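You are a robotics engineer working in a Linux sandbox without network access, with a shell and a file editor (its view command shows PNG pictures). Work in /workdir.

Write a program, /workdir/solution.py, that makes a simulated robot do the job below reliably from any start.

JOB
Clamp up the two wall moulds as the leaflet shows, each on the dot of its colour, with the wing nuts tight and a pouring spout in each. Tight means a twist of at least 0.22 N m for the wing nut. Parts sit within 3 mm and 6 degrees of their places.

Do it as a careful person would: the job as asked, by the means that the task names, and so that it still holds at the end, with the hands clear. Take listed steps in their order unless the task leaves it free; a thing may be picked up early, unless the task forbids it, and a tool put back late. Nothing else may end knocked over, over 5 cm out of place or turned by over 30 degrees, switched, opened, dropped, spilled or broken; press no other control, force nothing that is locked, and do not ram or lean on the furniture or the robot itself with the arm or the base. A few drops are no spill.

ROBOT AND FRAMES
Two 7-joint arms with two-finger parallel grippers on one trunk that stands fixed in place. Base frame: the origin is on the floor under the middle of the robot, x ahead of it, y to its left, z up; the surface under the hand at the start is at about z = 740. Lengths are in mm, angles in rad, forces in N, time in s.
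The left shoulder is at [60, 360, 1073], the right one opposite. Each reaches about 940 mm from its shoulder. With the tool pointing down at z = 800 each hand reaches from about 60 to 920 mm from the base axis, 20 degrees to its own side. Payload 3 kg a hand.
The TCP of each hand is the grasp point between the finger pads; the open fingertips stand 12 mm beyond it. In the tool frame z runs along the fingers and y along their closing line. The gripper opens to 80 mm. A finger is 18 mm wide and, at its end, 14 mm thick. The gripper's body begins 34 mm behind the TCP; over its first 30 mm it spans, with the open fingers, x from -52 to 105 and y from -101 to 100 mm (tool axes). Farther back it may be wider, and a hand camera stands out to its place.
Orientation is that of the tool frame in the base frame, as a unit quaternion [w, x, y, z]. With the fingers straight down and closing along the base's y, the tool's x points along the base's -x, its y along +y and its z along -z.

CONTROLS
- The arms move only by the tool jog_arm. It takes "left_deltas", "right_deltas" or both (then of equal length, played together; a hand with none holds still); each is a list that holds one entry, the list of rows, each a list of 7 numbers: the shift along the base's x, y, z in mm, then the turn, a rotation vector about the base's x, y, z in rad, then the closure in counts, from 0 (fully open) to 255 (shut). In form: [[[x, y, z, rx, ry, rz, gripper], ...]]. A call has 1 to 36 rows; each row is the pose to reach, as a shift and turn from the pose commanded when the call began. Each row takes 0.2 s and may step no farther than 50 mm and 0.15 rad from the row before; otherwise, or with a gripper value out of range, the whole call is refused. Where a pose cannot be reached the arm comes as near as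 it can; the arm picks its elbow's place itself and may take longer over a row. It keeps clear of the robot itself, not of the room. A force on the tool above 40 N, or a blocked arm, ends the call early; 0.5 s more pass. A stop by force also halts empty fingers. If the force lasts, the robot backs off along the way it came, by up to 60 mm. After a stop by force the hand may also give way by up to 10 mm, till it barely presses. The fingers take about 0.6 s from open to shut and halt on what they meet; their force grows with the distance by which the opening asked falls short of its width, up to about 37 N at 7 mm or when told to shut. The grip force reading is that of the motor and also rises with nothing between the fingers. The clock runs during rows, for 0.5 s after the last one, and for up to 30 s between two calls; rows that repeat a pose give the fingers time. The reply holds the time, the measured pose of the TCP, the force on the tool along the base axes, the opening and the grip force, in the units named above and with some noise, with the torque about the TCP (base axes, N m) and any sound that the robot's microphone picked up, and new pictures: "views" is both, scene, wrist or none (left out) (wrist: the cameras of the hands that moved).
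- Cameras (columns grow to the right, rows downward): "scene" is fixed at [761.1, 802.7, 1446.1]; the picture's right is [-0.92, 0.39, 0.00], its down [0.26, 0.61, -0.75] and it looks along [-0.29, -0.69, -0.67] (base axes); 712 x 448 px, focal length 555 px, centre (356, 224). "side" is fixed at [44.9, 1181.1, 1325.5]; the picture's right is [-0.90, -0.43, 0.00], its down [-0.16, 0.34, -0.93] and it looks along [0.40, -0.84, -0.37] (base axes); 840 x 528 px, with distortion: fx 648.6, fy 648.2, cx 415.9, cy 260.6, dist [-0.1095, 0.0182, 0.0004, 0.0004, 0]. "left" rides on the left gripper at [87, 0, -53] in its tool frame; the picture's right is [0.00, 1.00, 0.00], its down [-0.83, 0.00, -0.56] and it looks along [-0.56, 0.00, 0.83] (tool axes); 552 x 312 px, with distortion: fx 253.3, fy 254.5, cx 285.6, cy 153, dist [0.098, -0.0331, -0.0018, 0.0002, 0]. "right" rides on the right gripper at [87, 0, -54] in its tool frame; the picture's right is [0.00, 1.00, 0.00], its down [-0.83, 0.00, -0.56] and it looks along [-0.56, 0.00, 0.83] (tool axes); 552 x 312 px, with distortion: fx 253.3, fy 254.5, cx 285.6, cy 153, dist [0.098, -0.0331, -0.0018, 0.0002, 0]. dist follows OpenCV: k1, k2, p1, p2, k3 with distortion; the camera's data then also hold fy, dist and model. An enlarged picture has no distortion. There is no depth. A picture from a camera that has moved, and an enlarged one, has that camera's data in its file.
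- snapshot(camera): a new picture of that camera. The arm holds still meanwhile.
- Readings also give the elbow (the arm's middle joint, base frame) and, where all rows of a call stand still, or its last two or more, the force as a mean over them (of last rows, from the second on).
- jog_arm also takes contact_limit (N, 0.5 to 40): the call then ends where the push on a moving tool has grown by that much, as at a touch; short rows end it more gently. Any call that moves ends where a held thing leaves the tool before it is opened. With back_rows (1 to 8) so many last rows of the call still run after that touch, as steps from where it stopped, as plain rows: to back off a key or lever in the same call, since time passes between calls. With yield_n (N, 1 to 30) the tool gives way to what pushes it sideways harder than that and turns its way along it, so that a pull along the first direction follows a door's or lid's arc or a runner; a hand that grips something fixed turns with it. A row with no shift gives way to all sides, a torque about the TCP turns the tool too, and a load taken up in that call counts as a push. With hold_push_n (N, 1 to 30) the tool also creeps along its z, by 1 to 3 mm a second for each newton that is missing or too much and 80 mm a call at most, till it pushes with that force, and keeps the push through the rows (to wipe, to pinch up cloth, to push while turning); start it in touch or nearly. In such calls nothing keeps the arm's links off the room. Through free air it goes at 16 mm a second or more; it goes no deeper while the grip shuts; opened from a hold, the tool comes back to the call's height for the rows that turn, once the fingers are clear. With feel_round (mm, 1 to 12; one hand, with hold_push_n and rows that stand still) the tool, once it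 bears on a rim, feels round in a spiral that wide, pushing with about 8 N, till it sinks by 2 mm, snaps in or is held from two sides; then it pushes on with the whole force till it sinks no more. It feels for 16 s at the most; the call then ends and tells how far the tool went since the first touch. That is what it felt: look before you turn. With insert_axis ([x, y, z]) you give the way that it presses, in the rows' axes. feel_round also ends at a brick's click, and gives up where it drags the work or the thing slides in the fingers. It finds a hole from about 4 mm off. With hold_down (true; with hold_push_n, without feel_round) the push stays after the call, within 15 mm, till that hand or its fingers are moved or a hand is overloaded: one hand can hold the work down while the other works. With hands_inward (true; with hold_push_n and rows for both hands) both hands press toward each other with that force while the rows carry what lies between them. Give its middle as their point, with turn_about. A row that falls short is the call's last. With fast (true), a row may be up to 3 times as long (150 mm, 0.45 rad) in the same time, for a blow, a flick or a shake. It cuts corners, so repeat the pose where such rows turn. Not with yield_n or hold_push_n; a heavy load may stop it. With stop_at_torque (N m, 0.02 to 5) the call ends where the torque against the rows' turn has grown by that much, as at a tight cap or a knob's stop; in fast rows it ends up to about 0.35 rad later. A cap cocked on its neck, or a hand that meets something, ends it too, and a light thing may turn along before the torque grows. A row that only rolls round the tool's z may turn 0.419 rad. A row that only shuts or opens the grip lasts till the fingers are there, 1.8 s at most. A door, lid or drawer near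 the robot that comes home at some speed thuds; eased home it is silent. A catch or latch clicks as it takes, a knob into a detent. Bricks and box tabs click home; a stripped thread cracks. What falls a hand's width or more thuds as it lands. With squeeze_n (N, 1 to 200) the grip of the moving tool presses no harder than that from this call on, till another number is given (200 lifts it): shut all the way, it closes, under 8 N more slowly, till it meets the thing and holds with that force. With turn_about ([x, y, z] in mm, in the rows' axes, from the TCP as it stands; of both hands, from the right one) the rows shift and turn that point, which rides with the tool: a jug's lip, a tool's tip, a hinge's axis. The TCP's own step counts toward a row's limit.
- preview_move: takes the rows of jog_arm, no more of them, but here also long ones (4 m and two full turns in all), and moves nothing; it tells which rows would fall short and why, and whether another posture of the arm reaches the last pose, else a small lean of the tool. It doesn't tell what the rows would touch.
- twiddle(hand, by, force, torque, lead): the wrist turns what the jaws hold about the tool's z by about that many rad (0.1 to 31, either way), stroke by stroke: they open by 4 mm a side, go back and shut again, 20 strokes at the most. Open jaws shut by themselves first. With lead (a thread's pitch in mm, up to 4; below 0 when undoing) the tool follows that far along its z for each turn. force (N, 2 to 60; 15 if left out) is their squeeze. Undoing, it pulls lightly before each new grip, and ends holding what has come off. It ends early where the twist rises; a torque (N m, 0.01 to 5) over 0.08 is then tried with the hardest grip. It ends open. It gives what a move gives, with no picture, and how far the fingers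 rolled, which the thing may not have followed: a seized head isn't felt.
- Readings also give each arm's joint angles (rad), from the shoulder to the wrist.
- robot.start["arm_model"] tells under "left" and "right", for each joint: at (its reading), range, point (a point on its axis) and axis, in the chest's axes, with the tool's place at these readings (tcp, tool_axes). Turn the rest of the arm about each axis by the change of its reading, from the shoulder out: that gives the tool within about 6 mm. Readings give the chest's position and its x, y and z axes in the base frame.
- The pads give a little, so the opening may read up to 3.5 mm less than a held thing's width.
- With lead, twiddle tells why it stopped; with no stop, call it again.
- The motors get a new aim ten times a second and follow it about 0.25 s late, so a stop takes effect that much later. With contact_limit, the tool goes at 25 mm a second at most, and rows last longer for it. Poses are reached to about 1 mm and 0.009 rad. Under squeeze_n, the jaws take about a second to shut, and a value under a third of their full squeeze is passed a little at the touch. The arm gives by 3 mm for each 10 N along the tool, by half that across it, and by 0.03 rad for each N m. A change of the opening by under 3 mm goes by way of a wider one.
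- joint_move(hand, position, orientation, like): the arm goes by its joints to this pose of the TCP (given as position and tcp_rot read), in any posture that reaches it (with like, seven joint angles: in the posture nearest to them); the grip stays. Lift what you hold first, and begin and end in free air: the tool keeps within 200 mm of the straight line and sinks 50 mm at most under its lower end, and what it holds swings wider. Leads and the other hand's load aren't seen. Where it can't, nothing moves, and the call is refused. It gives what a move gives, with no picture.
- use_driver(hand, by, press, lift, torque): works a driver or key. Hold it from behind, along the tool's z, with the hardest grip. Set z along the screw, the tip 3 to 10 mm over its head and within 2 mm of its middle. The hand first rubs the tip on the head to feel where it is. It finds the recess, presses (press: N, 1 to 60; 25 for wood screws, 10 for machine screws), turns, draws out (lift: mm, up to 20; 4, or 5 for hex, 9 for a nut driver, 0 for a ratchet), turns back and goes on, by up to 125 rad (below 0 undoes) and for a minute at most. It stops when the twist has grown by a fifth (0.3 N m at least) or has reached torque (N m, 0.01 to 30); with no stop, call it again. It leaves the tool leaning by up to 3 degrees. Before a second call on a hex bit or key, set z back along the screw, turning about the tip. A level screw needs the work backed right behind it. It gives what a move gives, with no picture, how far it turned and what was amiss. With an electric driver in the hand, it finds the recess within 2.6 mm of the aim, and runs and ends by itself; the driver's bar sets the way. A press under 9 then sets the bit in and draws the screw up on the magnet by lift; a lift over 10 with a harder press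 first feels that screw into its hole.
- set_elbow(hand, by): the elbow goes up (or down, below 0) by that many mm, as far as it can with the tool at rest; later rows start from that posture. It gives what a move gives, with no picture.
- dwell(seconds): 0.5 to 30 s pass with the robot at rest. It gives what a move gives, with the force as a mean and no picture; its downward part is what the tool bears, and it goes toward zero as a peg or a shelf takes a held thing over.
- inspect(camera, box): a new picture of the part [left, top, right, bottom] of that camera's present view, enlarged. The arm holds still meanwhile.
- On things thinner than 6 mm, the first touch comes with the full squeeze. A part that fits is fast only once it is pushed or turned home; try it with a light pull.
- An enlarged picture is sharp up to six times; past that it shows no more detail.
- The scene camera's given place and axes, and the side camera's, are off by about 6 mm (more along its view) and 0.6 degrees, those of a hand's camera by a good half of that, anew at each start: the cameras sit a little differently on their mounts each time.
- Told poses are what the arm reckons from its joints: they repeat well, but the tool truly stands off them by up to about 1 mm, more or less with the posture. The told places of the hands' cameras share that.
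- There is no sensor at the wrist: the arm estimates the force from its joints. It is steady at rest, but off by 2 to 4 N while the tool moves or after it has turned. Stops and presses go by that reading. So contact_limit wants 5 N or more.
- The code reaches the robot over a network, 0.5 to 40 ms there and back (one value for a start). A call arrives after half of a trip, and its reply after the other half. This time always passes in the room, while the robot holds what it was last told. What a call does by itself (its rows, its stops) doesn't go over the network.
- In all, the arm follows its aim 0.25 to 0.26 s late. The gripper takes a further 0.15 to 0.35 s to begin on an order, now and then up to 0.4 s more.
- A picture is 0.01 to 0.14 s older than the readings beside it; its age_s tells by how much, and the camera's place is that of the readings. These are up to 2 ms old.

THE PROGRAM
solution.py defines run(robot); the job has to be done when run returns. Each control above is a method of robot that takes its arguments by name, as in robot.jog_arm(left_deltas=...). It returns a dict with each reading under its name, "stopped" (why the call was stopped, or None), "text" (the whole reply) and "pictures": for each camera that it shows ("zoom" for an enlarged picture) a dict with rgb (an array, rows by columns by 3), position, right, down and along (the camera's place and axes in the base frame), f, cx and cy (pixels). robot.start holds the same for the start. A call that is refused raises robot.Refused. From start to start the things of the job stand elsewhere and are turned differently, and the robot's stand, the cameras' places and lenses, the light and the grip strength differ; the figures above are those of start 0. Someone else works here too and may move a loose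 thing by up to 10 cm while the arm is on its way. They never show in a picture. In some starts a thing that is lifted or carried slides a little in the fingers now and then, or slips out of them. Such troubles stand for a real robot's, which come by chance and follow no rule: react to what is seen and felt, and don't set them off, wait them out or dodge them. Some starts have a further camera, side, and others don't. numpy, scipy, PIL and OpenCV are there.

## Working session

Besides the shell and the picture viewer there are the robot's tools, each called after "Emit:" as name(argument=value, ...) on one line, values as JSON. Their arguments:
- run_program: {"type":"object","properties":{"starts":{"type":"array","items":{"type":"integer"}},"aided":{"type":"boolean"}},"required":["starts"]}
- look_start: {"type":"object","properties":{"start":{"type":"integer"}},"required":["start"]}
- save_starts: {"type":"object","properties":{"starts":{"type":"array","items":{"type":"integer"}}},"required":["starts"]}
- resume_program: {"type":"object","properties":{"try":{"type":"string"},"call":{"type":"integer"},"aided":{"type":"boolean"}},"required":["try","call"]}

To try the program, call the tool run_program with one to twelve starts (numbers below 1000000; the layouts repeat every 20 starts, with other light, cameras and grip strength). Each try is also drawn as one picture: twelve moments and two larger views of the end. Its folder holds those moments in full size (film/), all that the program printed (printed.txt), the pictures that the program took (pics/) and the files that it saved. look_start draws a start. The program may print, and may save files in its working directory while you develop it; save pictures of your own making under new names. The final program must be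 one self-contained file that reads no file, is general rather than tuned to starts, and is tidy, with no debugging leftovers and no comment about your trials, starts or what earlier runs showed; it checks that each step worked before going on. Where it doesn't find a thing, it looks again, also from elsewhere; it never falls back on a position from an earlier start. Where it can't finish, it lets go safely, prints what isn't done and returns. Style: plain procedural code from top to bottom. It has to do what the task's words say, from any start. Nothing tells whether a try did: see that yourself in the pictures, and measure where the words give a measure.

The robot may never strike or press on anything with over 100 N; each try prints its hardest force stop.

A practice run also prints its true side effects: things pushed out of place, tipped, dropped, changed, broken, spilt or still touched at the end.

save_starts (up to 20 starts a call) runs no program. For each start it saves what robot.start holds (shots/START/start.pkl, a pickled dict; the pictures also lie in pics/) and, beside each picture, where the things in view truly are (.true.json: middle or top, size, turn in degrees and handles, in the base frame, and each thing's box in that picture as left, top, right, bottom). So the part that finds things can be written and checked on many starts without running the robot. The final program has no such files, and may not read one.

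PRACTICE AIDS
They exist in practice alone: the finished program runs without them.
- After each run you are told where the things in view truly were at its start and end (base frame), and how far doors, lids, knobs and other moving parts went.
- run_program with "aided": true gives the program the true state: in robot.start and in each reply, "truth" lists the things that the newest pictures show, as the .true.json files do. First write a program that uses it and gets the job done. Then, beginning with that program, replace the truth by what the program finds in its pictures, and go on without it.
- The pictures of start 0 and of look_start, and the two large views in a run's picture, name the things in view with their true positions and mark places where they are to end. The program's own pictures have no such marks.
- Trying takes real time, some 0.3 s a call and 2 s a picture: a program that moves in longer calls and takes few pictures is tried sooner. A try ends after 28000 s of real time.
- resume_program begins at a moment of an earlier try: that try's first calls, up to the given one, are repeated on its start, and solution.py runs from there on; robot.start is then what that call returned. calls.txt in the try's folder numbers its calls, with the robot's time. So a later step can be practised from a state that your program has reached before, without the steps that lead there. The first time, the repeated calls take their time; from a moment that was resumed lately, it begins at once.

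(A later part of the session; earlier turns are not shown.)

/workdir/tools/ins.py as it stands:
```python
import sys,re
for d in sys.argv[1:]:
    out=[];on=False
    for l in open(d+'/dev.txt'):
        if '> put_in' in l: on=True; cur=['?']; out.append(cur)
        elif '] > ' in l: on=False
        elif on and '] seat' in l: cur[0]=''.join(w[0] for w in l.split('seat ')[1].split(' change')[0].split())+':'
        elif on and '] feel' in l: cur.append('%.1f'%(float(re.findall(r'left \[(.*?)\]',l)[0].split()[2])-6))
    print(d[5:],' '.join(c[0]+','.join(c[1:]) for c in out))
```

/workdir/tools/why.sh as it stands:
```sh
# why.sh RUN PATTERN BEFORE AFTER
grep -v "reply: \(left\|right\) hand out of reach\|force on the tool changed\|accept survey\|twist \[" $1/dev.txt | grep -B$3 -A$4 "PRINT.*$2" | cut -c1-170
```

Emit:
run_program(starts=[2,7,13,10,4,5,12,18,14,15,16,19], aided=true)

```text
start 2: the program ran to its end; ended at 1570 s after 1070 calls; force stops 0; side effects: none; picture: runs/021_start2/film.png
truly, at the start (base frame, mm): clamp plate middle [717.0, 71.0, 787.0], turned 77.0 degrees; keyed mould half middle [817.0, 360.0, 759.0], turned -91.0 degrees; holed mould half middle [473.0, 340.0, 755.0], turned 74.0 degrees; pouring spout middle [477.0, 208.0, 763.0], turned -116.0 degrees; keyed mould half middle [631.0, -269.0, 751.0], turned 5.0 degrees; holed mould half middle [461.0, -142.0, 755.0], turned -127.0 degrees; pouring spout middle [747.0, 409.0, 774.0], turned -179.0 degrees; clamp bar middle [590.0, 95.0, 769.0], turned -90.0 degrees; wing nut middle [525.0, 101.0, 761.0], turned -61.0 degrees; wing nut middle [454.0, 131.0, 750.0], turned -67.0 degrees; wing nut middle [485.0, 20.0, 750.0], turned 166.0 degrees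; moulding work board middle [655.0, 95.0, 758.0], turned -90.0 degrees
truly, at the end (base frame, mm): clamp plate middle [718.0, 69.0, 787.0], turned 76.0 degrees; keyed mould half middle [704.0, 13.0, 776.0], turned 76.0 degrees; holed mould half middle [704.0, 13.0, 792.0], turned 76.0 degrees; pouring spout middle [704.0, 13.0, 816.0], turned -131.0 degrees; keyed mould half middle [732.0, 125.0, 776.0], turned 76.0 degrees; holed mould half middle [732.0, 124.0, 792.0], turned 76.0 degrees; pouring spout middle [732.0, 125.0, 816.0], turned -163.0 degrees; clamp bar middle [718.0, 69.0, 807.0], turned -104.0 degrees; wing nut middle [718.0, 69.0, 823.0], turned -89.0 degrees; wing nut middle [746.0, 181.0, 823.0], turned 83.0 degrees; wing nut middle [690.0, -44.0, 822.0], turned -91.0 degrees; yellow plug middle [390.0, 708.0, 746.0], turned -91.0 degrees; red plug middle [342.0, 725.0, 746.0], turned -91.0 degrees; blue plug middle [390.0, 742.0, 746.0], turned -91.0 degrees; white plug middle [342.0, 759.0, 746.0], turned -91.0 degrees; black plug middle [390.0, 776.0, 746.0], turned -91.0 degrees
Setback: the pink holed half is no longer where it was
Setback: the nut 3 sits badly in the fingers
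Setback: the nut 3 cannot be put down as it sits in the fingers
Setback: the nut 3 cannot be put down as it sits in the fingers
Both moulds are clamped up.
2403 s

start 7: the program ran to its end; ended at 1901 s after 1198 calls; force stops 0; side effects: none; picture: runs/021_start7/film.png
truly, at the start (base frame, mm): clamp plate middle [803.0, 57.0, 787.0], turned 94.0 degrees; keyed mould half middle [880.0, 303.0, 762.0], turned -80.0 degrees; holed mould half middle [734.0, 324.0, 760.0], turned -119.0 degrees; pouring spout middle [654.0, 398.0, 752.0], turned 48.0 degrees; keyed mould half middle [623.0, -35.0, 762.0], turned 79.0 degrees; holed mould half middle [740.0, -195.0, 760.0], turned -90.0 degrees; pouring spout middle [565.0, 98.0, 763.0], turned 129.0 degrees; clamp bar middle [595.0, 187.0, 756.0], turned -171.0 degrees; wing nut middle [703.0, -25.0, 761.0], turned 154.0 degrees; wing nut middle [608.0, -199.0, 761.0], turned 110.0 degrees; wing nut middle [702.0, -335.0, 750.0], turned -51.0 degrees; moulding work board middle [755.0, 45.0, 758.0], turned -90.0 degrees
truly, at the end (base frame, mm): clamp plate middle [778.0, 61.0, 787.0], turned 92.0 degrees; keyed mould half middle [780.0, 3.0, 776.0], turned 92.0 degrees; holed mould half middle [780.0, 4.0, 792.0], turned -88.0 degrees; pouring spout middle [777.0, 120.0, 816.0], turned -107.0 degrees; keyed mould half middle [776.0, 119.0, 776.0], turned 92.0 degrees; holed mould half middle [777.0, 119.0, 792.0], turned -89.0 degrees; pouring spout middle [780.0, 4.0, 816.0], turned 160.0 degrees; clamp bar middle [778.0, 61.0, 807.0], turned 92.0 degrees; wing nut middle [775.0, 177.0, 823.0], turned -76.0 degrees; wing nut middle [778.0, 61.0, 823.0], turned 96.0 degrees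; wing nut middle [782.0, -55.0, 823.0], turned -85.0 degrees
Setback: the pink keyed half is not where it was left
Setback: the blue keyed half does not sit in its place
Setback: the plate is no longer where it was
Both moulds are clamped up.
2880 s

start 13: the program ran to its end; ended at 1789 s after 1111 calls; force stops 0; side effects: none; picture: runs/021_start13/film.png
truly, at the start (base frame, mm): clamp plate middle [795.0, 45.0, 787.0], turned -90.0 degrees; keyed mould half middle [762.0, 334.0, 762.0], turned -157.0 degrees; holed mould half middle [555.0, 342.0, 749.0], turned -18.0 degrees; pouring spout middle [598.0, 266.0, 763.0], turned 149.0 degrees; keyed mould half middle [871.0, -230.0, 762.0], turned 96.0 degrees; holed mould half middle [702.0, -307.0, 755.0], turned 1.0 degrees; pouring spout middle [583.0, -68.0, 763.0], turned -45.0 degrees; clamp bar middle [569.0, 120.0, 755.0], turned -24.0 degrees; wing nut middle [677.0, -242.0, 761.0], turned 170.0 degrees; wing nut middle [904.0, -146.0, 761.0], turned 103.0 degrees; wing nut middle [577.0, -291.0, 750.0], turned -144.0 degrees; moulding work board middle [755.0, 45.0, 758.0], turned -90.0 degrees; moulding leaflet middle [1027.0, 53.0, 873.0], turned -89.0 degrees
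truly, at the end (base frame, mm): clamp plate middle [784.0, 47.0, 787.0], turned -90.0 degrees; keyed mould half middle [784.0, 104.0, 776.0], turned -90.0 degrees; holed mould half middle [783.0, 104.0, 792.0], turned 90.0 degrees; pouring spout middle [784.0, 104.0, 816.0], turned -14.0 degrees; keyed mould half middle [784.0, -12.0, 776.0], turned -90.0 degrees; holed mould half middle [785.0, -11.0, 792.0], turned -90.0 degrees; pouring spout middle [785.0, -11.0, 816.0], turned -75.0 degrees; clamp bar middle [785.0, 46.0, 807.0], turned -90.0 degrees; wing nut middle [784.0, 47.0, 823.0], turned 101.0 degrees; wing nut middle [784.0, 163.0, 823.0], turned 95.0 degrees; wing nut middle [784.0, -69.0, 823.0], turned 111.0 degrees; yellow plug middle [491.0, 658.0, 746.0], turned -91.0 degrees; red plug middle [443.0, 675.0, 746.0], turned -91.0 degrees; blue plug middle [491.0, 692.0, 746.0], turned -91.0 degrees; white plug middle [443.0, 709.0, 746.0], turned -91.0 degrees; black plug middle [491.0, 726.0, 746.0], turned -91.0 degrees
Setback: the blue keyed half is not where it was left
Setback: the blue keyed half sits badly in the fingers
Setback: the fingers did not get hold of the nut 1
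Setback: the nut 1 sits badly in the fingers
Both moulds are clamped up.
2623 s

start 10: the program ran to its end; ended at 1487 s after 1063 calls; force stops 0; side effects: none; picture: runs/021_start10/film.png
truly, at the start (base frame, mm): clamp plate middle [465.0, 75.0, 782.0], turned 76.0 degrees; keyed mould half middle [744.0, 128.0, 762.0], turned 136.0 degrees; holed mould half middle [719.0, 237.0, 760.0], turned 28.0 degrees; pouring spout middle [607.0, 389.0, 763.0], turned 42.0 degrees; keyed mould half middle [757.0, -229.0, 762.0], turned -40.0 degrees; holed mould half middle [534.0, -216.0, 760.0], turned -139.0 degrees; pouring spout middle [665.0, 61.0, 774.0], turned 179.0 degrees; clamp bar middle [590.0, 45.0, 769.0], turned -90.0 degrees; wing nut middle [674.0, -18.0, 761.0], turned 22.0 degrees; wing nut middle [773.0, -8.0, 761.0], turned -63.0 degrees; wing nut middle [727.0, 15.0, 761.0], turned -72.0 degrees; moulding work board middle [655.0, 45.0, 758.0], turned -90.0 degrees
truly, at the end (base frame, mm): clamp plate middle [463.0, 72.0, 782.0], turned 70.0 degrees; keyed mould half middle [444.0, 18.0, 770.0], turned 70.0 degrees; holed mould half middle [443.0, 19.0, 785.0], turned -110.0 degrees; pouring spout middle [481.0, 126.0, 812.0], turned 113.0 degrees; keyed mould half middle [483.0, 126.0, 773.0], turned 70.0 degrees; holed mould half middle [482.0, 126.0, 788.0], turned -110.0 degrees; pouring spout middle [440.0, 18.0, 809.0], turned 129.0 degrees; clamp bar middle [462.0, 73.0, 802.0], turned -110.0 degrees; wing nut middle [461.0, 72.0, 818.0], turned 87.0 degrees; wing nut middle [421.0, -37.0, 814.0], turned 86.0 degrees; wing nut middle [500.0, 181.0, 821.0], turned 67.0 degrees; yellow plug middle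 [391.0, 658.0, 746.0], turned -91.0 degrees; red plug middle [343.0, 675.0, 746.0], turned -91.0 degrees; blue plug middle [391.0, 692.0, 746.0], turned -91.0 degrees; white plug middle [343.0, 709.0, 746.0], turned -91.0 degrees; black plug middle [391.0, 726.0, 746.0], turned -91.0 degrees
Setback: the nut 1 is no longer where it was
Setback: the spout 1 is no longer where it was
Both moulds are clamped up.
2403 s

start 4: the program ran to its end; ended at 1582 s after 1068 calls; force stops 0; side effects: none; picture: runs/021_start4/film.png
truly, at the start (base frame, mm): clamp plate middle [695.0, -55.0, 787.0], turned -90.0 degrees; keyed mould half middle [461.0, 78.0, 757.0], turned 65.0 degrees; holed mould half middle [670.0, 298.0, 757.0], turned 59.0 degrees; pouring spout middle [578.0, 304.0, 763.0], turned 134.0 degrees; keyed mould half middle [694.0, -274.0, 762.0], turned 15.0 degrees; holed mould half middle [588.0, -417.0, 755.0], turned 90.0 degrees; pouring spout middle [788.0, 97.0, 774.0], turned 36.0 degrees; clamp bar middle [590.0, -55.0, 769.0], turned -90.0 degrees; wing nut middle [694.0, -412.0, 750.0], turned 63.0 degrees; wing nut middle [488.0, -306.0, 748.0], turned 81.0 degrees; wing nut middle [521.0, -82.0, 761.0], turned 140.0 degrees; moulding work board middle [655.0, -55.0, 758.0], turned -90.0 degrees
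truly, at the end (base frame, mm): clamp plate middle [698.0, -60.0, 787.0], turned -91.0 degrees; keyed mould half middle [700.0, -3.0, 776.0], turned -91.0 degrees; holed mould half middle [700.0, -2.0, 792.0], turned 89.0 degrees; pouring spout middle [701.0, -3.0, 816.0], turned 133.0 degrees; keyed mould half middle [697.0, -118.0, 776.0], turned -91.0 degrees; holed mould half middle [697.0, -118.0, 792.0], turned 89.0 degrees; pouring spout middle [697.0, -119.0, 816.0], turned -23.0 degrees; clamp bar middle [699.0, -61.0, 807.0], turned -91.0 degrees; wing nut middle [696.0, -176.0, 823.0], turned 91.0 degrees; wing nut middle [701.0, 56.0, 823.0], turned -81.0 degrees; wing nut middle [698.0, -60.0, 823.0], turned 104.0 degrees; yellow plug middle [391.0, 558.0, 746.0], turned -91.0 degrees; red plug middle [343.0, 575.0, 746.0], turned -91.0 degrees; blue plug middle [391.0, 592.0, 746.0], turned -91.0 degrees; white plug middle [343.0, 609.0, 746.0], turned -91.0 degrees; black plug middle [391.0, 626.0, 746.0], turned -91.0 degrees
Setback: the pink keyed half is no longer where it was
Both moulds are clamped up.
2475 s

start 5: the program ran to its end; ended at 1727 s after 1136 calls; force stops 0; side effects: none; picture: runs/021_start5/film.png
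truly, at the start (base frame, mm): clamp plate middle [695.0, 45.0, 787.0], turned -90.0 degrees; keyed mould half middle [786.0, 350.0, 762.0], turned 144.0 degrees; holed mould half middle [642.0, 386.0, 758.0], turned 143.0 degrees; pouring spout middle [713.0, 263.0, 774.0], turned 110.0 degrees; keyed mould half middle [628.0, -323.0, 758.0], turned 78.0 degrees; holed mould half middle [723.0, -208.0, 760.0], turned 143.0 degrees; pouring spout middle [611.0, 35.0, 774.0], turned -28.0 degrees; clamp bar middle [429.0, 174.0, 746.0], turned 91.0 degrees; wing nut middle [543.0, 185.0, 761.0], turned -170.0 degrees; wing nut middle [486.0, -60.0, 750.0], turned 132.0 degrees; wing nut middle [775.0, -72.0, 761.0], turned 61.0 degrees; moulding work board middle [655.0, 45.0, 758.0], turned -90.0 degrees
truly, at the end (base frame, mm): clamp plate middle [695.0, 40.0, 787.0], turned -92.0 degrees; keyed mould half middle [697.0, 98.0, 776.0], turned -92.0 degrees; holed mould half middle [697.0, 98.0, 792.0], turned 88.0 degrees; pouring spout middle [698.0, 97.0, 816.0], turned 34.0 degrees; keyed mould half middle [693.0, -18.0, 776.0], turned -92.0 degrees; holed mould half middle [693.0, -18.0, 792.0], turned 88.0 degrees; pouring spout middle [693.0, -18.0, 816.0], turned -180.0 degrees; clamp bar middle [695.0, 40.0, 807.0], turned 88.0 degrees; wing nut middle [699.0, 156.0, 822.0], turned -83.0 degrees; wing nut middle [695.0, 40.0, 823.0], turned 95.0 degrees; wing nut middle [692.0, -76.0, 823.0], turned -95.0 degrees; red lead middle [621.0, 674.0, 742.0]; white lead middle [621.0, 708.0, 742.0]; yellow lead middle [669.0, 657.0, 742.0]
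Setback: the blue holed half does not sit in its place
Setback: the nut 1 is not to be seen in the fingers
Setback: the nut 1 is not to be seen in the fingers
Setback: the nut 2 sits badly in the fingers
Setback: the nut 2 cannot be put down as it sits in the fingers
Setback: the nut 2 cannot be put down as it sits in the fingers
Setback: the nut 2 sits badly in the fingers
Setback: the nut 2 sits badly in the fingers
Setback: the nut 2 cannot be put down as it sits in the fingers
Both moulds are clamped up.
2672 s

start 12: the program ran to its end; ended at 2004 s after 1300 calls; force stops 0; side effects: none; picture: runs/021_start12/film.png
truly, at the start (base frame, mm): clamp plate middle [796.0, 26.0, 787.0], turned -84.0 degrees; keyed mould half middle [790.0, 335.0, 762.0], turned -90.0 degrees; holed mould half middle [688.0, 312.0, 760.0], turned -170.0 degrees; pouring spout middle [853.0, 370.0, 774.0], turned -54.0 degrees; keyed mould half middle [793.0, -250.0, 760.0], turned -89.0 degrees; holed mould half middle [694.0, -209.0, 760.0], turned -42.0 degrees; pouring spout middle [742.0, 422.0, 774.0], turned -74.0 degrees; clamp bar middle [640.0, 95.0, 769.0], turned -90.0 degrees; wing nut middle [525.0, 59.0, 750.0], turned -93.0 degrees; wing nut middle [509.0, -137.0, 750.0], turned -37.0 degrees; wing nut middle [560.0, -247.0, 750.0], turned 143.0 degrees; moulding work board middle [705.0, 95.0, 758.0], turned -90.0 degrees
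truly, at the end (base frame, mm): clamp plate middle [778.0, 45.0, 787.0], turned -83.0 degrees; keyed mould half middle [771.0, 102.0, 776.0], turned -83.0 degrees; holed mould half middle [771.0, 102.0, 792.0], turned 97.0 degrees; pouring spout middle [785.0, -12.0, 816.0], turned -77.0 degrees; keyed mould half middle [785.0, -13.0, 776.0], turned -83.0 degrees; holed mould half middle [785.0, -12.0, 792.0], turned -83.0 degrees; pouring spout middle [771.0, 102.0, 816.0], turned -128.0 degrees; clamp bar middle [777.0, 45.0, 807.0], turned -83.0 degrees; wing nut middle [764.0, 160.0, 823.0], turned 91.0 degrees; wing nut middle [778.0, 45.0, 823.0], turned -75.0 degrees; wing nut middle [791.0, -71.0, 823.0], turned -69.0 degrees
Setback: the pink holed half is no longer where it was
Setback: the nut 2 has slipped from the fingers
Setback: the nut 2 has slipped from the fingers
Setback: the left hand was stopped on its way (None)
Setback: the left hand was stopped on its way (stopped in row 6 (left hand): the held thing left the tool; the commanded pose is now the measured one)
Setback: the nut 2 has slipped from the fingers
Setback: the spout 2 is no longer where it was
Setback: the spout 2 is no longer where it was
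Both moulds are clamped up.
2917 s

start 18: the program ran to its end; ended at 1436 s after 999 calls; force stops 0; side effects: none; picture: runs/021_start18/film.png
truly, at the start (base frame, mm): clamp plate middle [745.0, 95.0, 787.0], turned -90.0 degrees; keyed mould half middle [832.0, 382.0, 762.0], turned 123.0 degrees; holed mould half middle [504.0, 416.0, 749.0], turned -59.0 degrees; pouring spout middle [667.0, 309.0, 774.0], turned 1.0 degrees; keyed mould half middle [552.0, -195.0, 762.0], turned -135.0 degrees; holed mould half middle [742.0, -259.0, 756.0], turned -134.0 degrees; pouring spout middle [671.0, 351.0, 774.0], turned -93.0 degrees; clamp bar middle [640.0, 95.0, 769.0], turned -90.0 degrees; wing nut middle [529.0, 180.0, 750.0], turned -123.0 degrees; wing nut middle [562.0, -111.0, 761.0], turned -5.0 degrees; wing nut middle [511.0, 37.0, 750.0], turned 59.0 degrees; moulding work board middle [705.0, 95.0, 758.0], turned -90.0 degrees; yellow plug middle [440.0, 708.0, 746.0], turned -91.0 degrees; red lead middle [671.0, 724.0, 742.0]; yellow lead middle [719.0, 707.0, 742.0]; blue plug middle [440.0, 742.0, 746.0], turned -91.0 degrees
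truly, at the end (base frame, mm): clamp plate middle [754.0, 96.0, 787.0], turned -91.0 degrees; keyed mould half middle [755.0, 154.0, 776.0], turned -91.0 degrees; holed mould half middle [756.0, 154.0, 792.0], turned -91.0 degrees; pouring spout middle [753.0, 39.0, 816.0], turned -151.0 degrees; keyed mould half middle [752.0, 38.0, 776.0], turned -91.0 degrees; holed mould half middle [753.0, 38.0, 792.0], turned -91.0 degrees; pouring spout middle [756.0, 154.0, 816.0], turned -125.0 degrees; clamp bar middle [754.0, 96.0, 807.0], turned -91.0 degrees; wing nut middle [756.0, 212.0, 823.0], turned -70.0 degrees; wing nut middle [751.0, -20.0, 823.0], turned -75.0 degrees; wing nut middle [754.0, 96.0, 823.0], turned 103.0 degrees; yellow plug middle [440.0, 708.0, 746.0], turned -91.0 degrees; red plug middle [392.0, 725.0, 746.0], turned -91.0 degrees; blue plug middle [440.0, 742.0, 746.0], turned -91.0 degrees; white plug middle [392.0, 759.0, 746.0], turned -91.0 degrees; black plug middle [440.0, 776.0, 746.0], turned -91.0 degrees
Setback: the spout 2 is no longer where it was
Both moulds are clamped up.
2250 s

start 14: the program ran to its end; ended at 1398 s after 969 calls; force stops 0; side effects: none; picture: runs/021_start14/film.png
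truly, at the start (base frame, mm): clamp plate middle [695.0, 95.0, 787.0], turned -90.0 degrees; keyed mould half middle [749.0, 305.0, 762.0], turned 8.0 degrees; holed mould half middle [629.0, 380.0, 760.0], turned 62.0 degrees; pouring spout middle [732.0, 438.0, 763.0], turned -49.0 degrees; keyed mould half middle [641.0, -122.0, 762.0], turned -64.0 degrees; holed mould half middle [468.0, 22.0, 755.0], turned -66.0 degrees; pouring spout middle [573.0, -4.0, 774.0], turned 77.0 degrees; clamp bar middle [448.0, 259.0, 746.0], turned 95.0 degrees; wing nut middle [781.0, -163.0, 761.0], turned -69.0 degrees; wing nut middle [617.0, -221.0, 761.0], turned 91.0 degrees; wing nut middle [523.0, -219.0, 761.0], turned -66.0 degrees; moulding work board middle [655.0, 95.0, 758.0], turned -90.0 degrees
truly, at the end (base frame, mm): clamp plate middle [693.0, 94.0, 787.0], turned -90.0 degrees; keyed mould half middle [693.0, 152.0, 776.0], turned -90.0 degrees; holed mould half middle [693.0, 152.0, 792.0], turned 90.0 degrees; pouring spout middle [692.0, 152.0, 816.0], turned -18.0 degrees; keyed mould half middle [694.0, 36.0, 776.0], turned -90.0 degrees; holed mould half middle [694.0, 36.0, 792.0], turned -90.0 degrees; pouring spout middle [694.0, 36.0, 816.0], turned -163.0 degrees; clamp bar middle [693.0, 93.0, 807.0], turned 91.0 degrees; wing nut middle [692.0, 210.0, 822.0], turned -83.0 degrees; wing nut middle [694.0, -22.0, 823.0], turned -97.0 degrees; wing nut middle [693.0, 94.0, 823.0], turned -87.0 degrees; red lead middle [621.0, 724.0, 742.0]
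Both moulds are clamped up.
2236 s

start 15: the program ran to its end; ended at 1372 s after 941 calls; force stops 0; side effects: none; picture: runs/021_start15/film.png
truly, at the start (base frame, mm): clamp plate middle [712.0, 133.0, 787.0], turned -73.0 degrees; keyed mould half middle [532.0, 402.0, 757.0], turned -6.0 degrees; holed mould half middle [466.0, 168.0, 755.0], turned -154.0 degrees; pouring spout middle [770.0, 355.0, 774.0], turned -102.0 degrees; keyed mould half middle [738.0, -270.0, 762.0], turned -73.0 degrees; holed mould half middle [507.0, 52.0, 760.0], turned 105.0 degrees; pouring spout middle [462.0, -40.0, 763.0], turned 14.0 degrees; clamp bar middle [590.0, 45.0, 769.0], turned -90.0 degrees; wing nut middle [466.0, -200.0, 750.0], turned -20.0 degrees; wing nut middle [706.0, -154.0, 761.0], turned -60.0 degrees; wing nut middle [491.0, -323.0, 750.0], turned -122.0 degrees; moulding work board middle [655.0, 45.0, 758.0], turned -90.0 degrees; moulding leaflet middle [923.0, 11.0, 873.0], turned -89.0 degrees
truly, at the end (base frame, mm): clamp plate middle [710.0, 136.0, 787.0], turned -75.0 degrees; keyed mould half middle [694.0, 192.0, 776.0], turned -75.0 degrees; holed mould half middle [694.0, 193.0, 792.0], turned -75.0 degrees; pouring spout middle [695.0, 192.0, 816.0], turned -117.0 degrees; keyed mould half middle [725.0, 80.0, 776.0], turned -75.0 degrees; holed mould half middle [725.0, 80.0, 792.0], turned 105.0 degrees; pouring spout middle [724.0, 80.0, 816.0], turned -61.0 degrees; clamp bar middle [710.0, 136.0, 807.0], turned -75.0 degrees; wing nut middle [710.0, 136.0, 823.0], turned -67.0 degrees; wing nut middle [679.0, 248.0, 823.0], turned -81.0 degrees; wing nut middle [740.0, 24.0, 823.0],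 turned 110.0 degrees; yellow plug middle [390.0, 658.0, 746.0], turned -91.0 degrees; red plug middle [342.0, 675.0, 746.0], turned -91.0 degrees; blue plug middle [390.0, 692.0, 746.0], turned -91.0 degrees; white plug middle [342.0, 709.0, 746.0], turned -91.0 degrees; black plug middle [390.0, 726.0, 746.0], turned -91.0 degrees
Both moulds are clamped up.
2116 s

start 16: the program ran to its end; ended at 1420 s after 1004 calls; force stops 0; side effects: none; picture: runs/021_start16/film.png
truly, at the start (base frame, mm): clamp plate middle [730.0, 23.0, 787.0], turned 77.0 degrees; keyed mould half middle [786.0, 325.0, 762.0], turned -120.0 degrees; holed mould half middle [641.0, 324.0, 760.0], turned 40.0 degrees; pouring spout middle [476.0, 115.0, 763.0], turned 96.0 degrees; keyed mould half middle [660.0, -307.0, 759.0], turned -112.0 degrees; holed mould half middle [464.0, -202.0, 755.0], turned -144.0 degrees; pouring spout middle [461.0, 226.0, 763.0], turned 12.0 degrees; clamp bar middle [590.0, 45.0, 769.0], turned -90.0 degrees; wing nut middle [518.0, -104.0, 761.0], turned 0.0 degrees; wing nut middle [480.0, -44.0, 750.0], turned 35.0 degrees; wing nut middle [792.0, -228.0, 761.0], turned 27.0 degrees; moulding work board middle [655.0, 45.0, 758.0], turned -90.0 degrees
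truly, at the end (base frame, mm): clamp plate middle [726.0, 22.0, 787.0], turned 78.0 degrees; keyed mould half middle [715.0, -34.0, 776.0], turned 78.0 degrees; holed mould half middle [715.0, -34.0, 792.0], turned -101.0 degrees; pouring spout middle [714.0, -34.0, 816.0], turned -5.0 degrees; keyed mould half middle [738.0, 79.0, 776.0], turned 78.0 degrees; holed mould half middle [738.0, 79.0, 792.0], turned -102.0 degrees; pouring spout middle [737.0, 78.0, 816.0], turned 32.0 degrees; clamp bar middle [727.0, 22.0, 807.0], turned -102.0 degrees; wing nut middle [726.0, 22.0, 823.0], turned -79.0 degrees; wing nut middle [749.0, 136.0, 823.0], turned 74.0 degrees; wing nut middle [703.0, -91.0, 822.0], turned -84.0 degrees; red lead middle [621.0, 674.0, 742.0]; yellow lead middle [669.0, 657.0, 742.0]; white lead middle [621.0, 708.0, 742.0]
Both moulds are clamped up.
2216 s

start 19: the program ran to its end; ended at 1528 s after 1057 calls; force stops 0; side effects: none; picture: runs/021_start19/film.png
truly, at the start (base frame, mm): clamp plate middle [750.0, 23.0, 787.0], turned 101.0 degrees; keyed mould half middle [646.0, 403.0, 759.0], turned -39.0 degrees; holed mould half middle [502.0, 265.0, 749.0], turned -18.0 degrees; pouring spout middle [506.0, 108.0, 763.0], turned -116.0 degrees; keyed mould half middle [568.0, -234.0, 762.0], turned -28.0 degrees; holed mould half middle [550.0, -92.0, 759.0], turned 13.0 degrees; pouring spout middle [787.0, 348.0, 774.0], turned -161.0 degrees; clamp bar middle [514.0, 28.0, 754.0], turned -4.0 degrees; wing nut middle [564.0, 184.0, 761.0], turned -109.0 degrees; wing nut middle [760.0, -272.0, 761.0], turned 106.0 degrees; wing nut middle [658.0, -190.0, 761.0], turned -89.0 degrees; moulding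 work board middle [705.0, 45.0, 758.0], turned -90.0 degrees
truly, at the end (base frame, mm): clamp plate middle [751.0, 26.0, 787.0], turned 100.0 degrees; keyed mould half middle [762.0, -31.0, 776.0], turned 100.0 degrees; holed mould half middle [762.0, -31.0, 792.0], turned 100.0 degrees; pouring spout middle [762.0, -31.0, 816.0], turned 44.0 degrees; keyed mould half middle [740.0, 83.0, 776.0], turned 100.0 degrees; holed mould half middle [741.0, 82.0, 792.0], turned -80.0 degrees; pouring spout middle [741.0, 82.0, 816.0], turned 119.0 degrees; clamp bar middle [752.0, 26.0, 807.0], turned -80.0 degrees; wing nut middle [730.0, 140.0, 823.0], turned 43.0 degrees; wing nut middle [772.0, -88.0, 822.0], turned -77.0 degrees; wing nut middle [751.0, 26.0, 823.0], turned -88.0 degrees; yellow plug middle [440.0, 658.0, 746.0], turned -91.0 degrees; blue plug middle [440.0, 692.0, 746.0], turned -91.0 degrees; red lead middle [671.0, 674.0, 742.0]
Both moulds are clamped up.
2441 s
```

```bash
cd /workdir
cp -r src /tmp/src_v3; python tools/ins.py runs/021_*; cat runs/021_*/dev.txt | grep "reply:" | sed -e 's/^.*reply: //' -e 's/[-0-9.]\+/N/g' -e 's/left\|right/H/g' | cut -c1-90 | sort | uniq -c | sort -rn | head -30
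```

```text
021_start10 pkh:-0.3 bkh:-0.7 phh:0.5 bhh:0.0 b:3.1,-0.3 n1:3.8,-0.5 n2:0.6 n3:-0.0 s1:6.9,-0.0 s2:1.1
021_start12 pkh:4.0,-1.2,-0.5 bkh:4.4,-0.1 phh:-0.8 bhh:0.4 b:-0.2 n1:-0.6 n2:3.7,-1.7 n3:-0.0 s1:-0.1 s2:0.2
021_start13 pkh:-0.7 ? bkh:-0.3 phh:-0.6 bhh:0.3 b:21.6,-0.0 n1:4.5,-0.3 n2:4.4,0.3 n3:0.4 s1:0.6 s2:-0.0
021_start14 pkh:-0.6 bkh:0.1 phh:0.2 bhh:-0.3 b:22.7,1.1 n1:0.4 n2:1.8 n3:-0.3 s1:-1.5,-0.5 s2:-0.2
021_start15 pkh:-0.3 bkh:3.4,-0.2 phh:-0.5 bhh:-0.0 b:-0.0 n1:0.1 n2:0.0 n3:0.7 s1:0.8 s2:0.3
021_start16 pkh:0.2 bkh:-0.4 phh:0.1 bhh:0.3 b:3.8,0.1 n1:1.0 n2:0.1 n3:0.4 s1:-0.6,-0.3 s2:-0.4
021_start18 pkh:0.9 bkh:0.0 phh:-0.4 bhh:0.7 b:-0.2 n1:4.4,-0.8 n2:3.7,-0.4 n3:0.6 s1:0.2 s2:-0.1
021_start19 pkh:0.2 bkh:-1.1 phh:-0.1 bhh:-0.8 b:7.3,-0.7 n1:0.2 n2:0.8 n3:4.5,-0.2 s1:0.3 s2:0.0
021_start2 pkh:3.6,-0.5 bkh:3.4,-0.3 phh:0.3 bhh:0.6 b:21.8,-0.1 n1:0.5 n2:1.2 n3:-0.0 s1:0.5 s2:0.8
021_start4 pkh:0.9 bkh:-0.7 phh:0.1 bhh:-0.5 b:7.9,-0.4 n1:1.2 n2:4.3,-0.5 n3:0.9 s1:0.5 s2:6.4,0.3
021_start5 pkh:-0.7 bkh:-0.5 phh:0.7 bhh:4.6,-0.1 b:22.8,1.3 n1:0.7 n2: n2:4.2,-2.8 n2:4.9,-0.2 n3:1.2 s1:0.8 s2:-0.4
021_start7 pkh:-0.1 bkh:4.3,-1.2 ? bkh:2.3,-0.7 phh:-0.6 bhh:0.3 b:8.0,-0.2 n1:3.8,0.5 n2:0.7 n3:3.5,-0.1 s1:0.1 s2:0.5
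    357 H hand out of reach, approached as far as the arm can: row N
    183 stopped in row N (H hand): the force on the tool changed by as much as was asked; the comm
     30 the H tool went since the first touch: [N, N, N] | stopped in row N (H hand): it sank and 
      2 stopped in row N (H hand): the torque grew by the amount asked; the commanded pose is now 
      2 stopped in row N (H hand): the held thing H the tool; the commanded pose is now the measur
      1 the H tool went since the first touch: [N, N, N]
      1 heard: thud | stopped in row N (H hand): the held thing H the tool; the commanded pose is 
```

View /workdir/runs/021_start10/film.png

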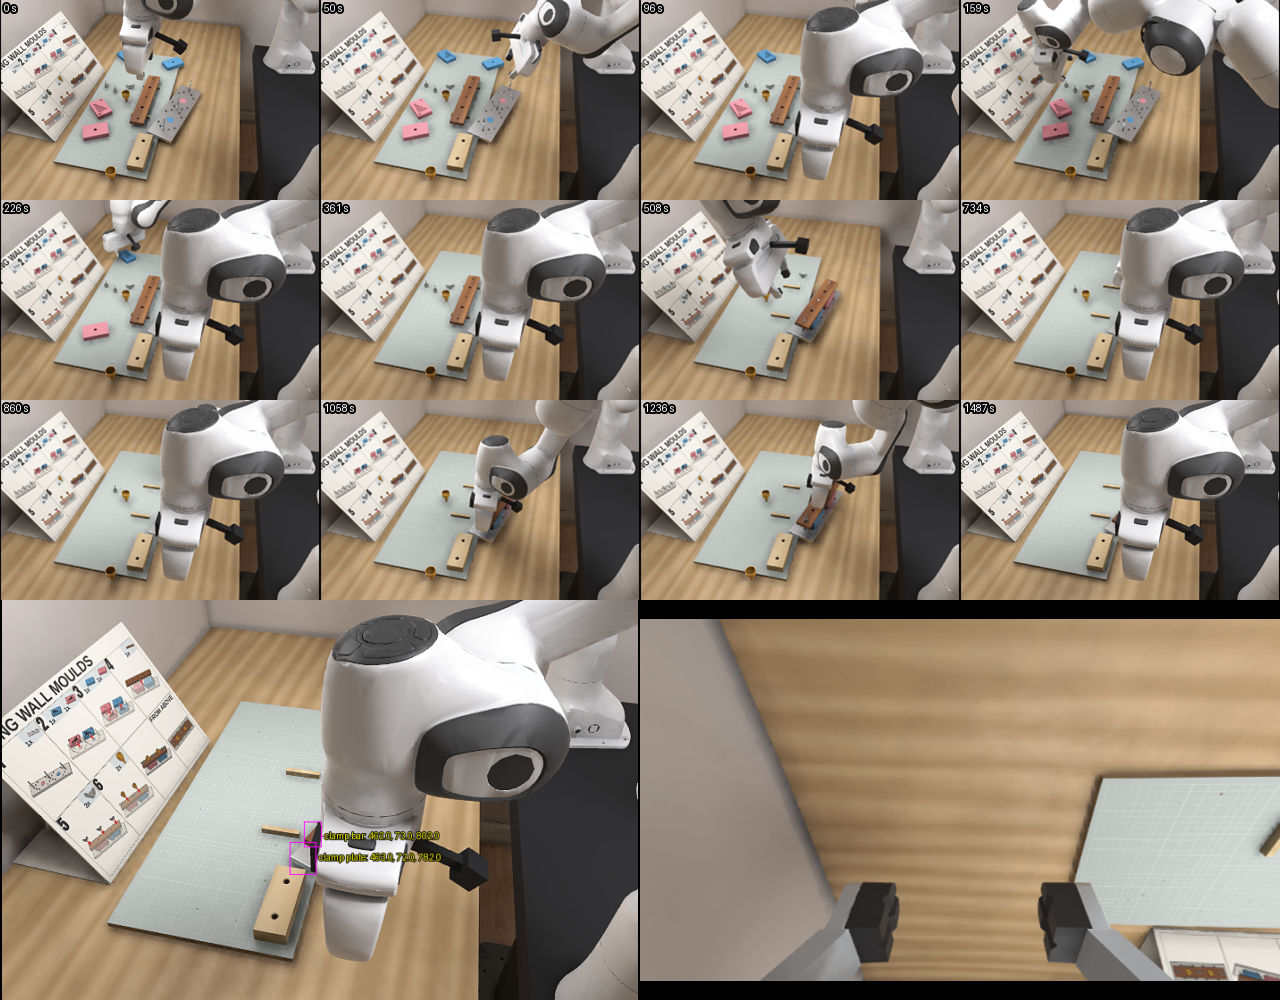

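```bash
cd /workdir; grep -c "out of reach" runs/021_*/dev.txt | tr '\n' ' '; grep -h "out of reach" runs/021_start13/dev.txt | awk 'NR%9==0' | cut -c1-150; sh tools/why.sh runs/021_start7 "Setback" 7 1
```

```text
runs/021_start10/dev.txt:39 runs/021_start12/dev.txt:35 runs/021_start13/dev.txt:29 runs/021_start14/dev.txt:22 runs/021_start15/dev.txt:18 runs/021_start16/dev.txt:37 runs/021_start18/dev.txt:22 runs/021_start19/dev.txt:32 runs/021_start2/dev.txt:36 runs/021_start4/dev.txt:25 runs/021_start5/dev.txt:30 runs/021_start7/dev.txt:32 [107 185.4 286]    reply: right hand out of reach, approached as far as the arm can: row 1
[384 732.9 1104]    reply: right hand out of reach, approached as far as the arm can: row 1
[1065 1704.6 2528]    reply: left hand out of reach, approached as far as the arm can: row 1
[168 321.6 496] > fetch pink keyed half
[168 321.6 531] > slide pink keyed half
[172 360.2 562] accept last_look pink keyed half [879.4 303.2 750.8] yaw -80.5 tilt 0.9 q 0.84/90 ERR [-0.6  0.4  0.3] -0.5 0.9
[174 362.2 565] accept last_look pink keyed half [877.9 304.3 749. ] yaw -81.3 tilt 0.8 q 0.70/56 ERR [-2.2  1.3 -1.5] -1.3 0.8
[176 365.8 568] feel False left [-0.03  0.08 -0.11] F [-0.7  1.   0.1]
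[177 368.0 571] feel True left [40.67  0.38  2.79] F [ 0.5 -2.5 -1. ]
[184 381.5 586] REJECT look_again pink keyed half [826.2 300.1 751.6] yaw -81.6 tilt 2.8 q 0.19/677 ERR [-45.4  -2.8   1.1] -0.6 2.8
[184 381.5 586] PRINT Setback: the pink keyed half is not where it was left
[184 381.5 586] > recover 1
--
[302 613.2 911] feel True left [ 0.13 -0.11 10.32] F [-0.8  0.3 -0.1]
[303 628.7 950]    reply: the left tool went since the first touch: [-10.6, -3.3, -0.7]
[304 630.3 955] feel True left [-0.21  0.09  4.82] F [0.9 0.6 0.6]
[306 634.0 958] > check_placed blue keyed half
[310 640.3 966] accept look_again blue keyed half [774.6 112.  764.5] yaw 93.0 tilt 0.4 q 0.78/756 ERR [ 0.7 -0.  -0. ] -0.0 0.4
[310 640.3 966] REJECT check_placed plate [787.6  55.  750.5] yaw 91.7 tilt 0.5 q 0.14/2388 ERR [10.   1.1 -0.5] -2.3 0.5
[310 640.3 966] miss blue keyed half 12.68
[310 640.3 966] PRINT Setback: the blue keyed half does not sit in its place
[310 640.3 966] > recover 1
--
[339 682.2 1016] accept last_look blue keyed half [774.5 111.7 763.9] yaw 92.9 tilt 0.1 q 0.88/342 ERR [ 0.4 -0.3 -0.6] -0.1 0.1
[341 684.2 1019] accept last_look blue keyed half [774.5 110.8 764.1] yaw 92.9 tilt 0.3 q 0.78/338 ERR [ 0.4 -1.2 -0.4] -0.1 0.3
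[343 687.8 1022] feel False left [-0.01 -0.01 -0.29] F [-1.9 -0.9  0.4]
[346 692.0 1030] seat blue keyed half change [-0.24 -0.22 -0.56] [-0.1 -0.5 -0.2] q [0.72, 0.72] open 54.4
[346 692.0 1030] > put_in left
[350 695.6 1037] REJECT sight_plate plate [779.8  48.9 746.8] yaw 99.2 tilt 2.4 q 0.11/1069 ERR [ 0.7 -6.1 -4.2] 5.2 2.4
[355 707.0 1056] accept find_plate plate [778.7  53.5 750.8] yaw 93.5 tilt 0.6 q 0.56/3268 ERR [ 1.1 -0.3 -0.2] -0.5 0.6
[355 707.0 1056] PRINT Setback: the plate is no longer where it was
[355 707.0 1056] > recover 2
```

```bash
cd /workdir; grep -h "find_plate" runs/021_*/dev.txt | awk '{if (substr($1,2)+0>30) print}' | cut -c1-140; grep -A9 "> slide [pb][il][nu]" runs/021_start{2,13}/dev.txt -h | cut -c1-170; sh tools/why.sh runs/021_start13 "\(sits\|get hold\)" 6 1
```

```text
[308 511.8 778] accept find_plate plate [467.2  75.8 747. ] yaw 75.9 tilt 4.6 q 0.45/2519 ERR [0.3 0.8 0.9] -0.1 -0.4
[1007 1394.0 2268] accept find_plate plate [466.1  72.8 747.3] yaw 70.1 tilt 4.6 q 0.43/3501 ERR [0.2 0.9 1.2] 0.1 0.6
[149 240.5 352] accept find_plate plate [779.9  34.  749.8] yaw -81.7 tilt 0.4 q 0.41/4003 ERR [ 0.1 -0.8 -1.2] 0.3 0.4
[246 404.6 580] accept find_plate plate [777.   33.4 749. ] yaw -83.4 tilt 0.1 q 0.28/5229 ERR [-3.1 -1.6 -2. ] -1.4 0.1
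[556 831.9 1318] accept find_plate plate [776.5  40.2 749.5] yaw -82.9 tilt 2.3 q 0.34/4805 ERR [-1.1 -0.4 -1.5] 0.1 2.3
[594 914.0 1419] accept find_plate plate [776.5  40.2 750. ] yaw -82.9 tilt 1.8 q 0.41/4271 ERR [-1.4 -0.5 -1. ] 0.1 1.8
[631 996.1 1523] accept find_plate plate [776.9  40.2 750.3] yaw -82.3 tilt 1.3 q 0.33/3584 ERR [-1.4 -0.3 -0.8] 0.7 1.3
[695 1168.6 1739] accept find_plate plate [775.9  40.5 750.4] yaw -82.8 tilt 2.0 q 0.38/4610 ERR [-1.8 -0.4 -0.6] 0.2 2.0
[1244 1913.8 2822] accept find_plate plate [775.5  43.6 749.5] yaw -83.3 tilt 1.9 q 0.34/5929 ERR [-1.3 -1.1 -1.5] -0.3 1.9
[1270 1951.4 2856] accept find_plate plate [775.3  43.2 749.5] yaw -83.5 tilt 2.2 q 0.40/3057 ERR [-1.4 -1.3 -1.5] -0.5 2.2
[142 237.8 358] accept find_plate plate [782.3  50.9 751.3] yaw -90.1 tilt 0.6 q 0.45/3759 ERR [-0.3  0.9  0.3] -0.1 0.6
[207 380.4 566] accept find_plate plate [781.2  51.  751.6] yaw -89.4 tilt 0.7 q 0.30/4417 ERR [-2.2  1.1  0.6] 0.6 0.7
[402 753.9 1131] accept find_plate plate [783.   50.8 751. ] yaw -90.1 tilt 0.0 q 0.41/4463 ERR [-0.   0.7  0. ] -0.1 0.0
[964 1371.6 2168] accept find_plate plate [752.3  95.1 752.1] yaw -92.3 tilt 1.6 q 0.35/6667 ERR [-0.8 -0.5  1.1] -1.3 1.6
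[237 416.8 601] accept find_plate plate [716.1  70.4 751.7] yaw 76.3 tilt 0.3 q 0.54/5522 ERR [ 0.3 -0.7  0.7] 0.3 0.3
[773 1154.0 1800] accept find_plate plate [716.3  68.1 752. ] yaw 76.1 tilt 0.4 q 0.43/3691 ERR [-0.6 -0.7  1. ] 0.1 0.4
[136 231.7 350] accept find_plate plate [695.3 -56.5 751.3] yaw -90.1 tilt 0.1 q 0.52/3911 ERR [ 0.3 -1.4  0.3] -0.1 0.1
[287 497.9 768] accept find_plate plate [694.7  44.5 750.6] yaw -89.9 tilt 0.7 q 0.38/4720 ERR [ 0.2 -0.6 -0.4] 0.1 0.7
[572 917.4 1454] accept find_plate plate [694.9  43.3 750.9] yaw -90.1 tilt 0.7 q 0.44/3350 ERR [ 0.1 -1.  -0.1] -0.1 0.7
[650 1063.2 1642] accept find_plate plate [694.   43.9 751.2] yaw -89.6 tilt 0.8 q 0.43/3892 ERR [-0.7 -0.4  0.2] 0.4 0.8
[168 321.6 492] accept find_plate plate [787.9  54.6 750.7] yaw 91.7 tilt 1.0 q 0.47/3745 ERR [ 1.5 -0.1 -0.3] -0.3 1.0
[205 409.7 622] accept find_plate plate [788.   54.6 751. ] yaw 91.6 tilt 1.0 q 0.48/3731 ERR [ 1.5 -0.1 -0. ] -0.4 1.0
[336 673.5 1005] accept find_plate plate [772.1  53.5 745.6] yaw 99.5 tilt 1.0 q 0.16/4523 ERR [-6.4 -0.9 -5.4] 5.5 1.0
[355 707.0 1056] accept find_plate plate [778.7  53.5 750.8] yaw 93.5 tilt 0.6 q 0.56/3268 ERR [ 1.1 -0.3 -0.2] -0.5 0.6
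[109 168.2 274] > slide pink keyed half
[112 183.9 289] accept last_look pink keyed half [814.1 360.  747.3] yaw -91.5 tilt 17.2 q 0.79/180 ERR [ 0.6 -0.1 -0.7] -0.5 0.2
[114 186.2 292] accept last_look pink keyed half [813.8 359.8 747.9] yaw -91.4 tilt 17.0 q 0.72/267 ERR [ 0.2 -0.2 -0.1] -0.4 0.0
[116 189.8 295] feel False left [-0.12 -0.22  0.17] F [-0.1 -0.2  1. ]
[117 192.7 299] feel False left [ 1.48 -0.12  1.87] F [6.2 0.4 0.3]
[122 201.5 310]    reply: left hand out of reach, approached as far as the arm can: row 1
[124 203.6 314] accept look_again pink keyed half [798.3 359.2 750. ] yaw -90.8 tilt 0.4 q 0.77/691 ERR [ 0.3 -0.8 -0.5] 0.2 0.4
[124 203.6 315] > fetch pink keyed half
[124 203.6 315] > pick left pink keyed half 0
[127 211.1 323] accept last_look pink keyed half [798.1 359.2 749.9] yaw -90.8 tilt 0.5 q 0.90/337 ERR [ 0.2 -0.8 -0.6] 0.2 0.5
--
[170 290.4 471] > slide blue keyed half
[175 333.3 506] accept last_look blue keyed half [ 870.4 -229.5  750.9] yaw 96.1 tilt 1.1 q 0.93/137 ERR [-0.7  0.3  0.4] 0.1 1.1
[177 335.4 509] accept last_look blue keyed half [ 870.1 -229.4  751.2] yaw 95.9 tilt 0.6 q 0.75/91 ERR [-0.9  0.4  0.7] -0.1 0.6
[179 339.3 512] feel False left [ 0.08  0.52 -0.01] F [-0.1 -0.5 -0.1]
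[180 341.3 514]    reply: stopped in row 7 (right hand): the force on the tool changed by as much as was asked; the commanded pose now l
[180 341.3 514] feel True left [43.28  0.32  0.19] F [-1.   0.3  1.5]
[187 354.7 531] REJECT look_again blue keyed half [ 820.7 -232.8  748.5] yaw 94.7 tilt 5.4 q 0.24/656 ERR [-43.4  -2.7  -2.1] -0.3 5.4
[187 354.7 531] PRINT Setback: the blue keyed half is not where it was left
[187 354.7 531] > recover 1
[188 357.0 533] > survey 0
--
[212 393.7 630] > slide blue keyed half
[215 426.6 656] accept last_look blue keyed half [ 862.6 -229.4  750.6] yaw 94.9 tilt 2.1 q 0.78/179 ERR [0.  0.8 0.1] -0.1 2.1
[217 428.8 659] accept last_look blue keyed half [ 863.1 -229.5  750.4] yaw 95.3 tilt 0.2 q 0.70/315 ERR [ 0.   0.5 -0.1] 0.3 0.2
[219 432.4 662] feel False left [-0.09  0.17  0.22] F [-0.2 -0.1  0.3]
[220 437.0 669] feel False left [ 0.81 -0.03  1.32] F [4.9 0.5 3. ]
[226 445.0 679] accept look_again blue keyed half [ 815.7 -229.   750.2] yaw 90.0 tilt 0.3 q 0.87/664 ERR [-0.3  1.1 -0.3] 0.0 0.3
[226 445.0 679] > fetch blue keyed half
[226 445.0 680] > pick right blue keyed half 320
[229 452.3 687] accept last_look blue keyed half [ 815.3 -229.9  749.6] yaw 90.1 tilt 0.2 q 0.86/325 ERR [-0.6  0.1 -0.9] 0.1 0.2
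[231 454.4 690] accept last_look blue keyed half [ 815.6 -230.3  749.9] yaw 90.2 tilt 0.2 q 0.75/320 ERR [-0.4 -0.2 -0.6] 0.2 0.2
[229 452.3 687] accept last_look blue keyed half [ 815.3 -229.9  749.6] yaw 90.1 tilt 0.2 q 0.86/325 ERR [-0.6  0.1 -0.9] 0.1 0.2
[231 454.4 690] accept last_look blue keyed half [ 815.6 -230.3  749.9] yaw 90.2 tilt 0.2 q 0.75/320 ERR [-0.4 -0.2 -0.6] 0.2 0.2
[233 458.1 692] feel False left [-0.36  0.04  0.6 ] F [-0.6  0.  -1.5]
[236 462.3 700] seat blue keyed half change [-1.03  0.02  0.3 ] [-0.1 -0.1 -0.1] q [0.74, 0.74] open 54.5
[236 462.3 700] > put_in right
[241 472.6 715] accept sight_plate plate [781.8  50.8 751.8] yaw -89.7 tilt 0.3 q 0.60/1136 ERR [-1.2  0.6  0.8] 0.3 0.3
[241 472.6 715] PRINT Setback: the blue keyed half sits badly in the fingers
[241 472.6 715] > recover 2
--
[367 695.6 1066] miss bar 2.46
[367 695.6 1067] > fetch nut 1
[367 695.6 1071] > pick right nut 1 721
[373 714.2 1086] accept last_look nut 1 [ 577.1 -290.8  740.2] yaw 36.1 tilt 0.9 q 0.78/241 ERR [0.1 0.  0.2] 0.1 0.9
[375 716.3 1089] accept last_look nut 1 [ 576.9 -290.7  739.8] yaw 36.1 tilt 0.5 q 0.80/157 ERR [-0.2  0.3 -0.2] 0.1 0.5
[377 720.2 1093] feel False left [-0.38 -0.85 -0.56] F [2.3 0.4 1.6]
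[379 722.8 1095] PRINT Setback: the fingers did not get hold of the nut 1
[379 722.8 1095] > recover 1
--
[439 831.2 1224] accept last_look nut 1 [ 903.1 -145.6  751.2] yaw 103.5 tilt 0.6 q 0.77/244 ERR [-1.   0.4  0.2] 0.5 0.6
[441 833.2 1227] accept last_look nut 1 [ 903.3 -145.7  751.3] yaw 103.6 tilt 0.2 q 0.75/244 ERR [-0.7  0.3  0.3] 0.6 0.2
[443 837.1 1230] feel False left [-0.18  0.01 -0.31] F [-0.9  0.1 -1.1]
[446 841.3 1235] seat nut 1 change [-0.34 -0.3  -0.26] [-5.8  0.7 -5.6] q [0.7, 0.72] open 34.3
[446 841.3 1235] > set_down right
[448 845.7 1242] seat nut 1 change [ 0.53  0.6  -0.36] [4.3 0.8 6.6] q [0.72, 0.77] open 34.3
[448 845.7 1242] PRINT Setback: the nut 1 sits badly in the fingers
[448 845.7 1242] > recover 2
```

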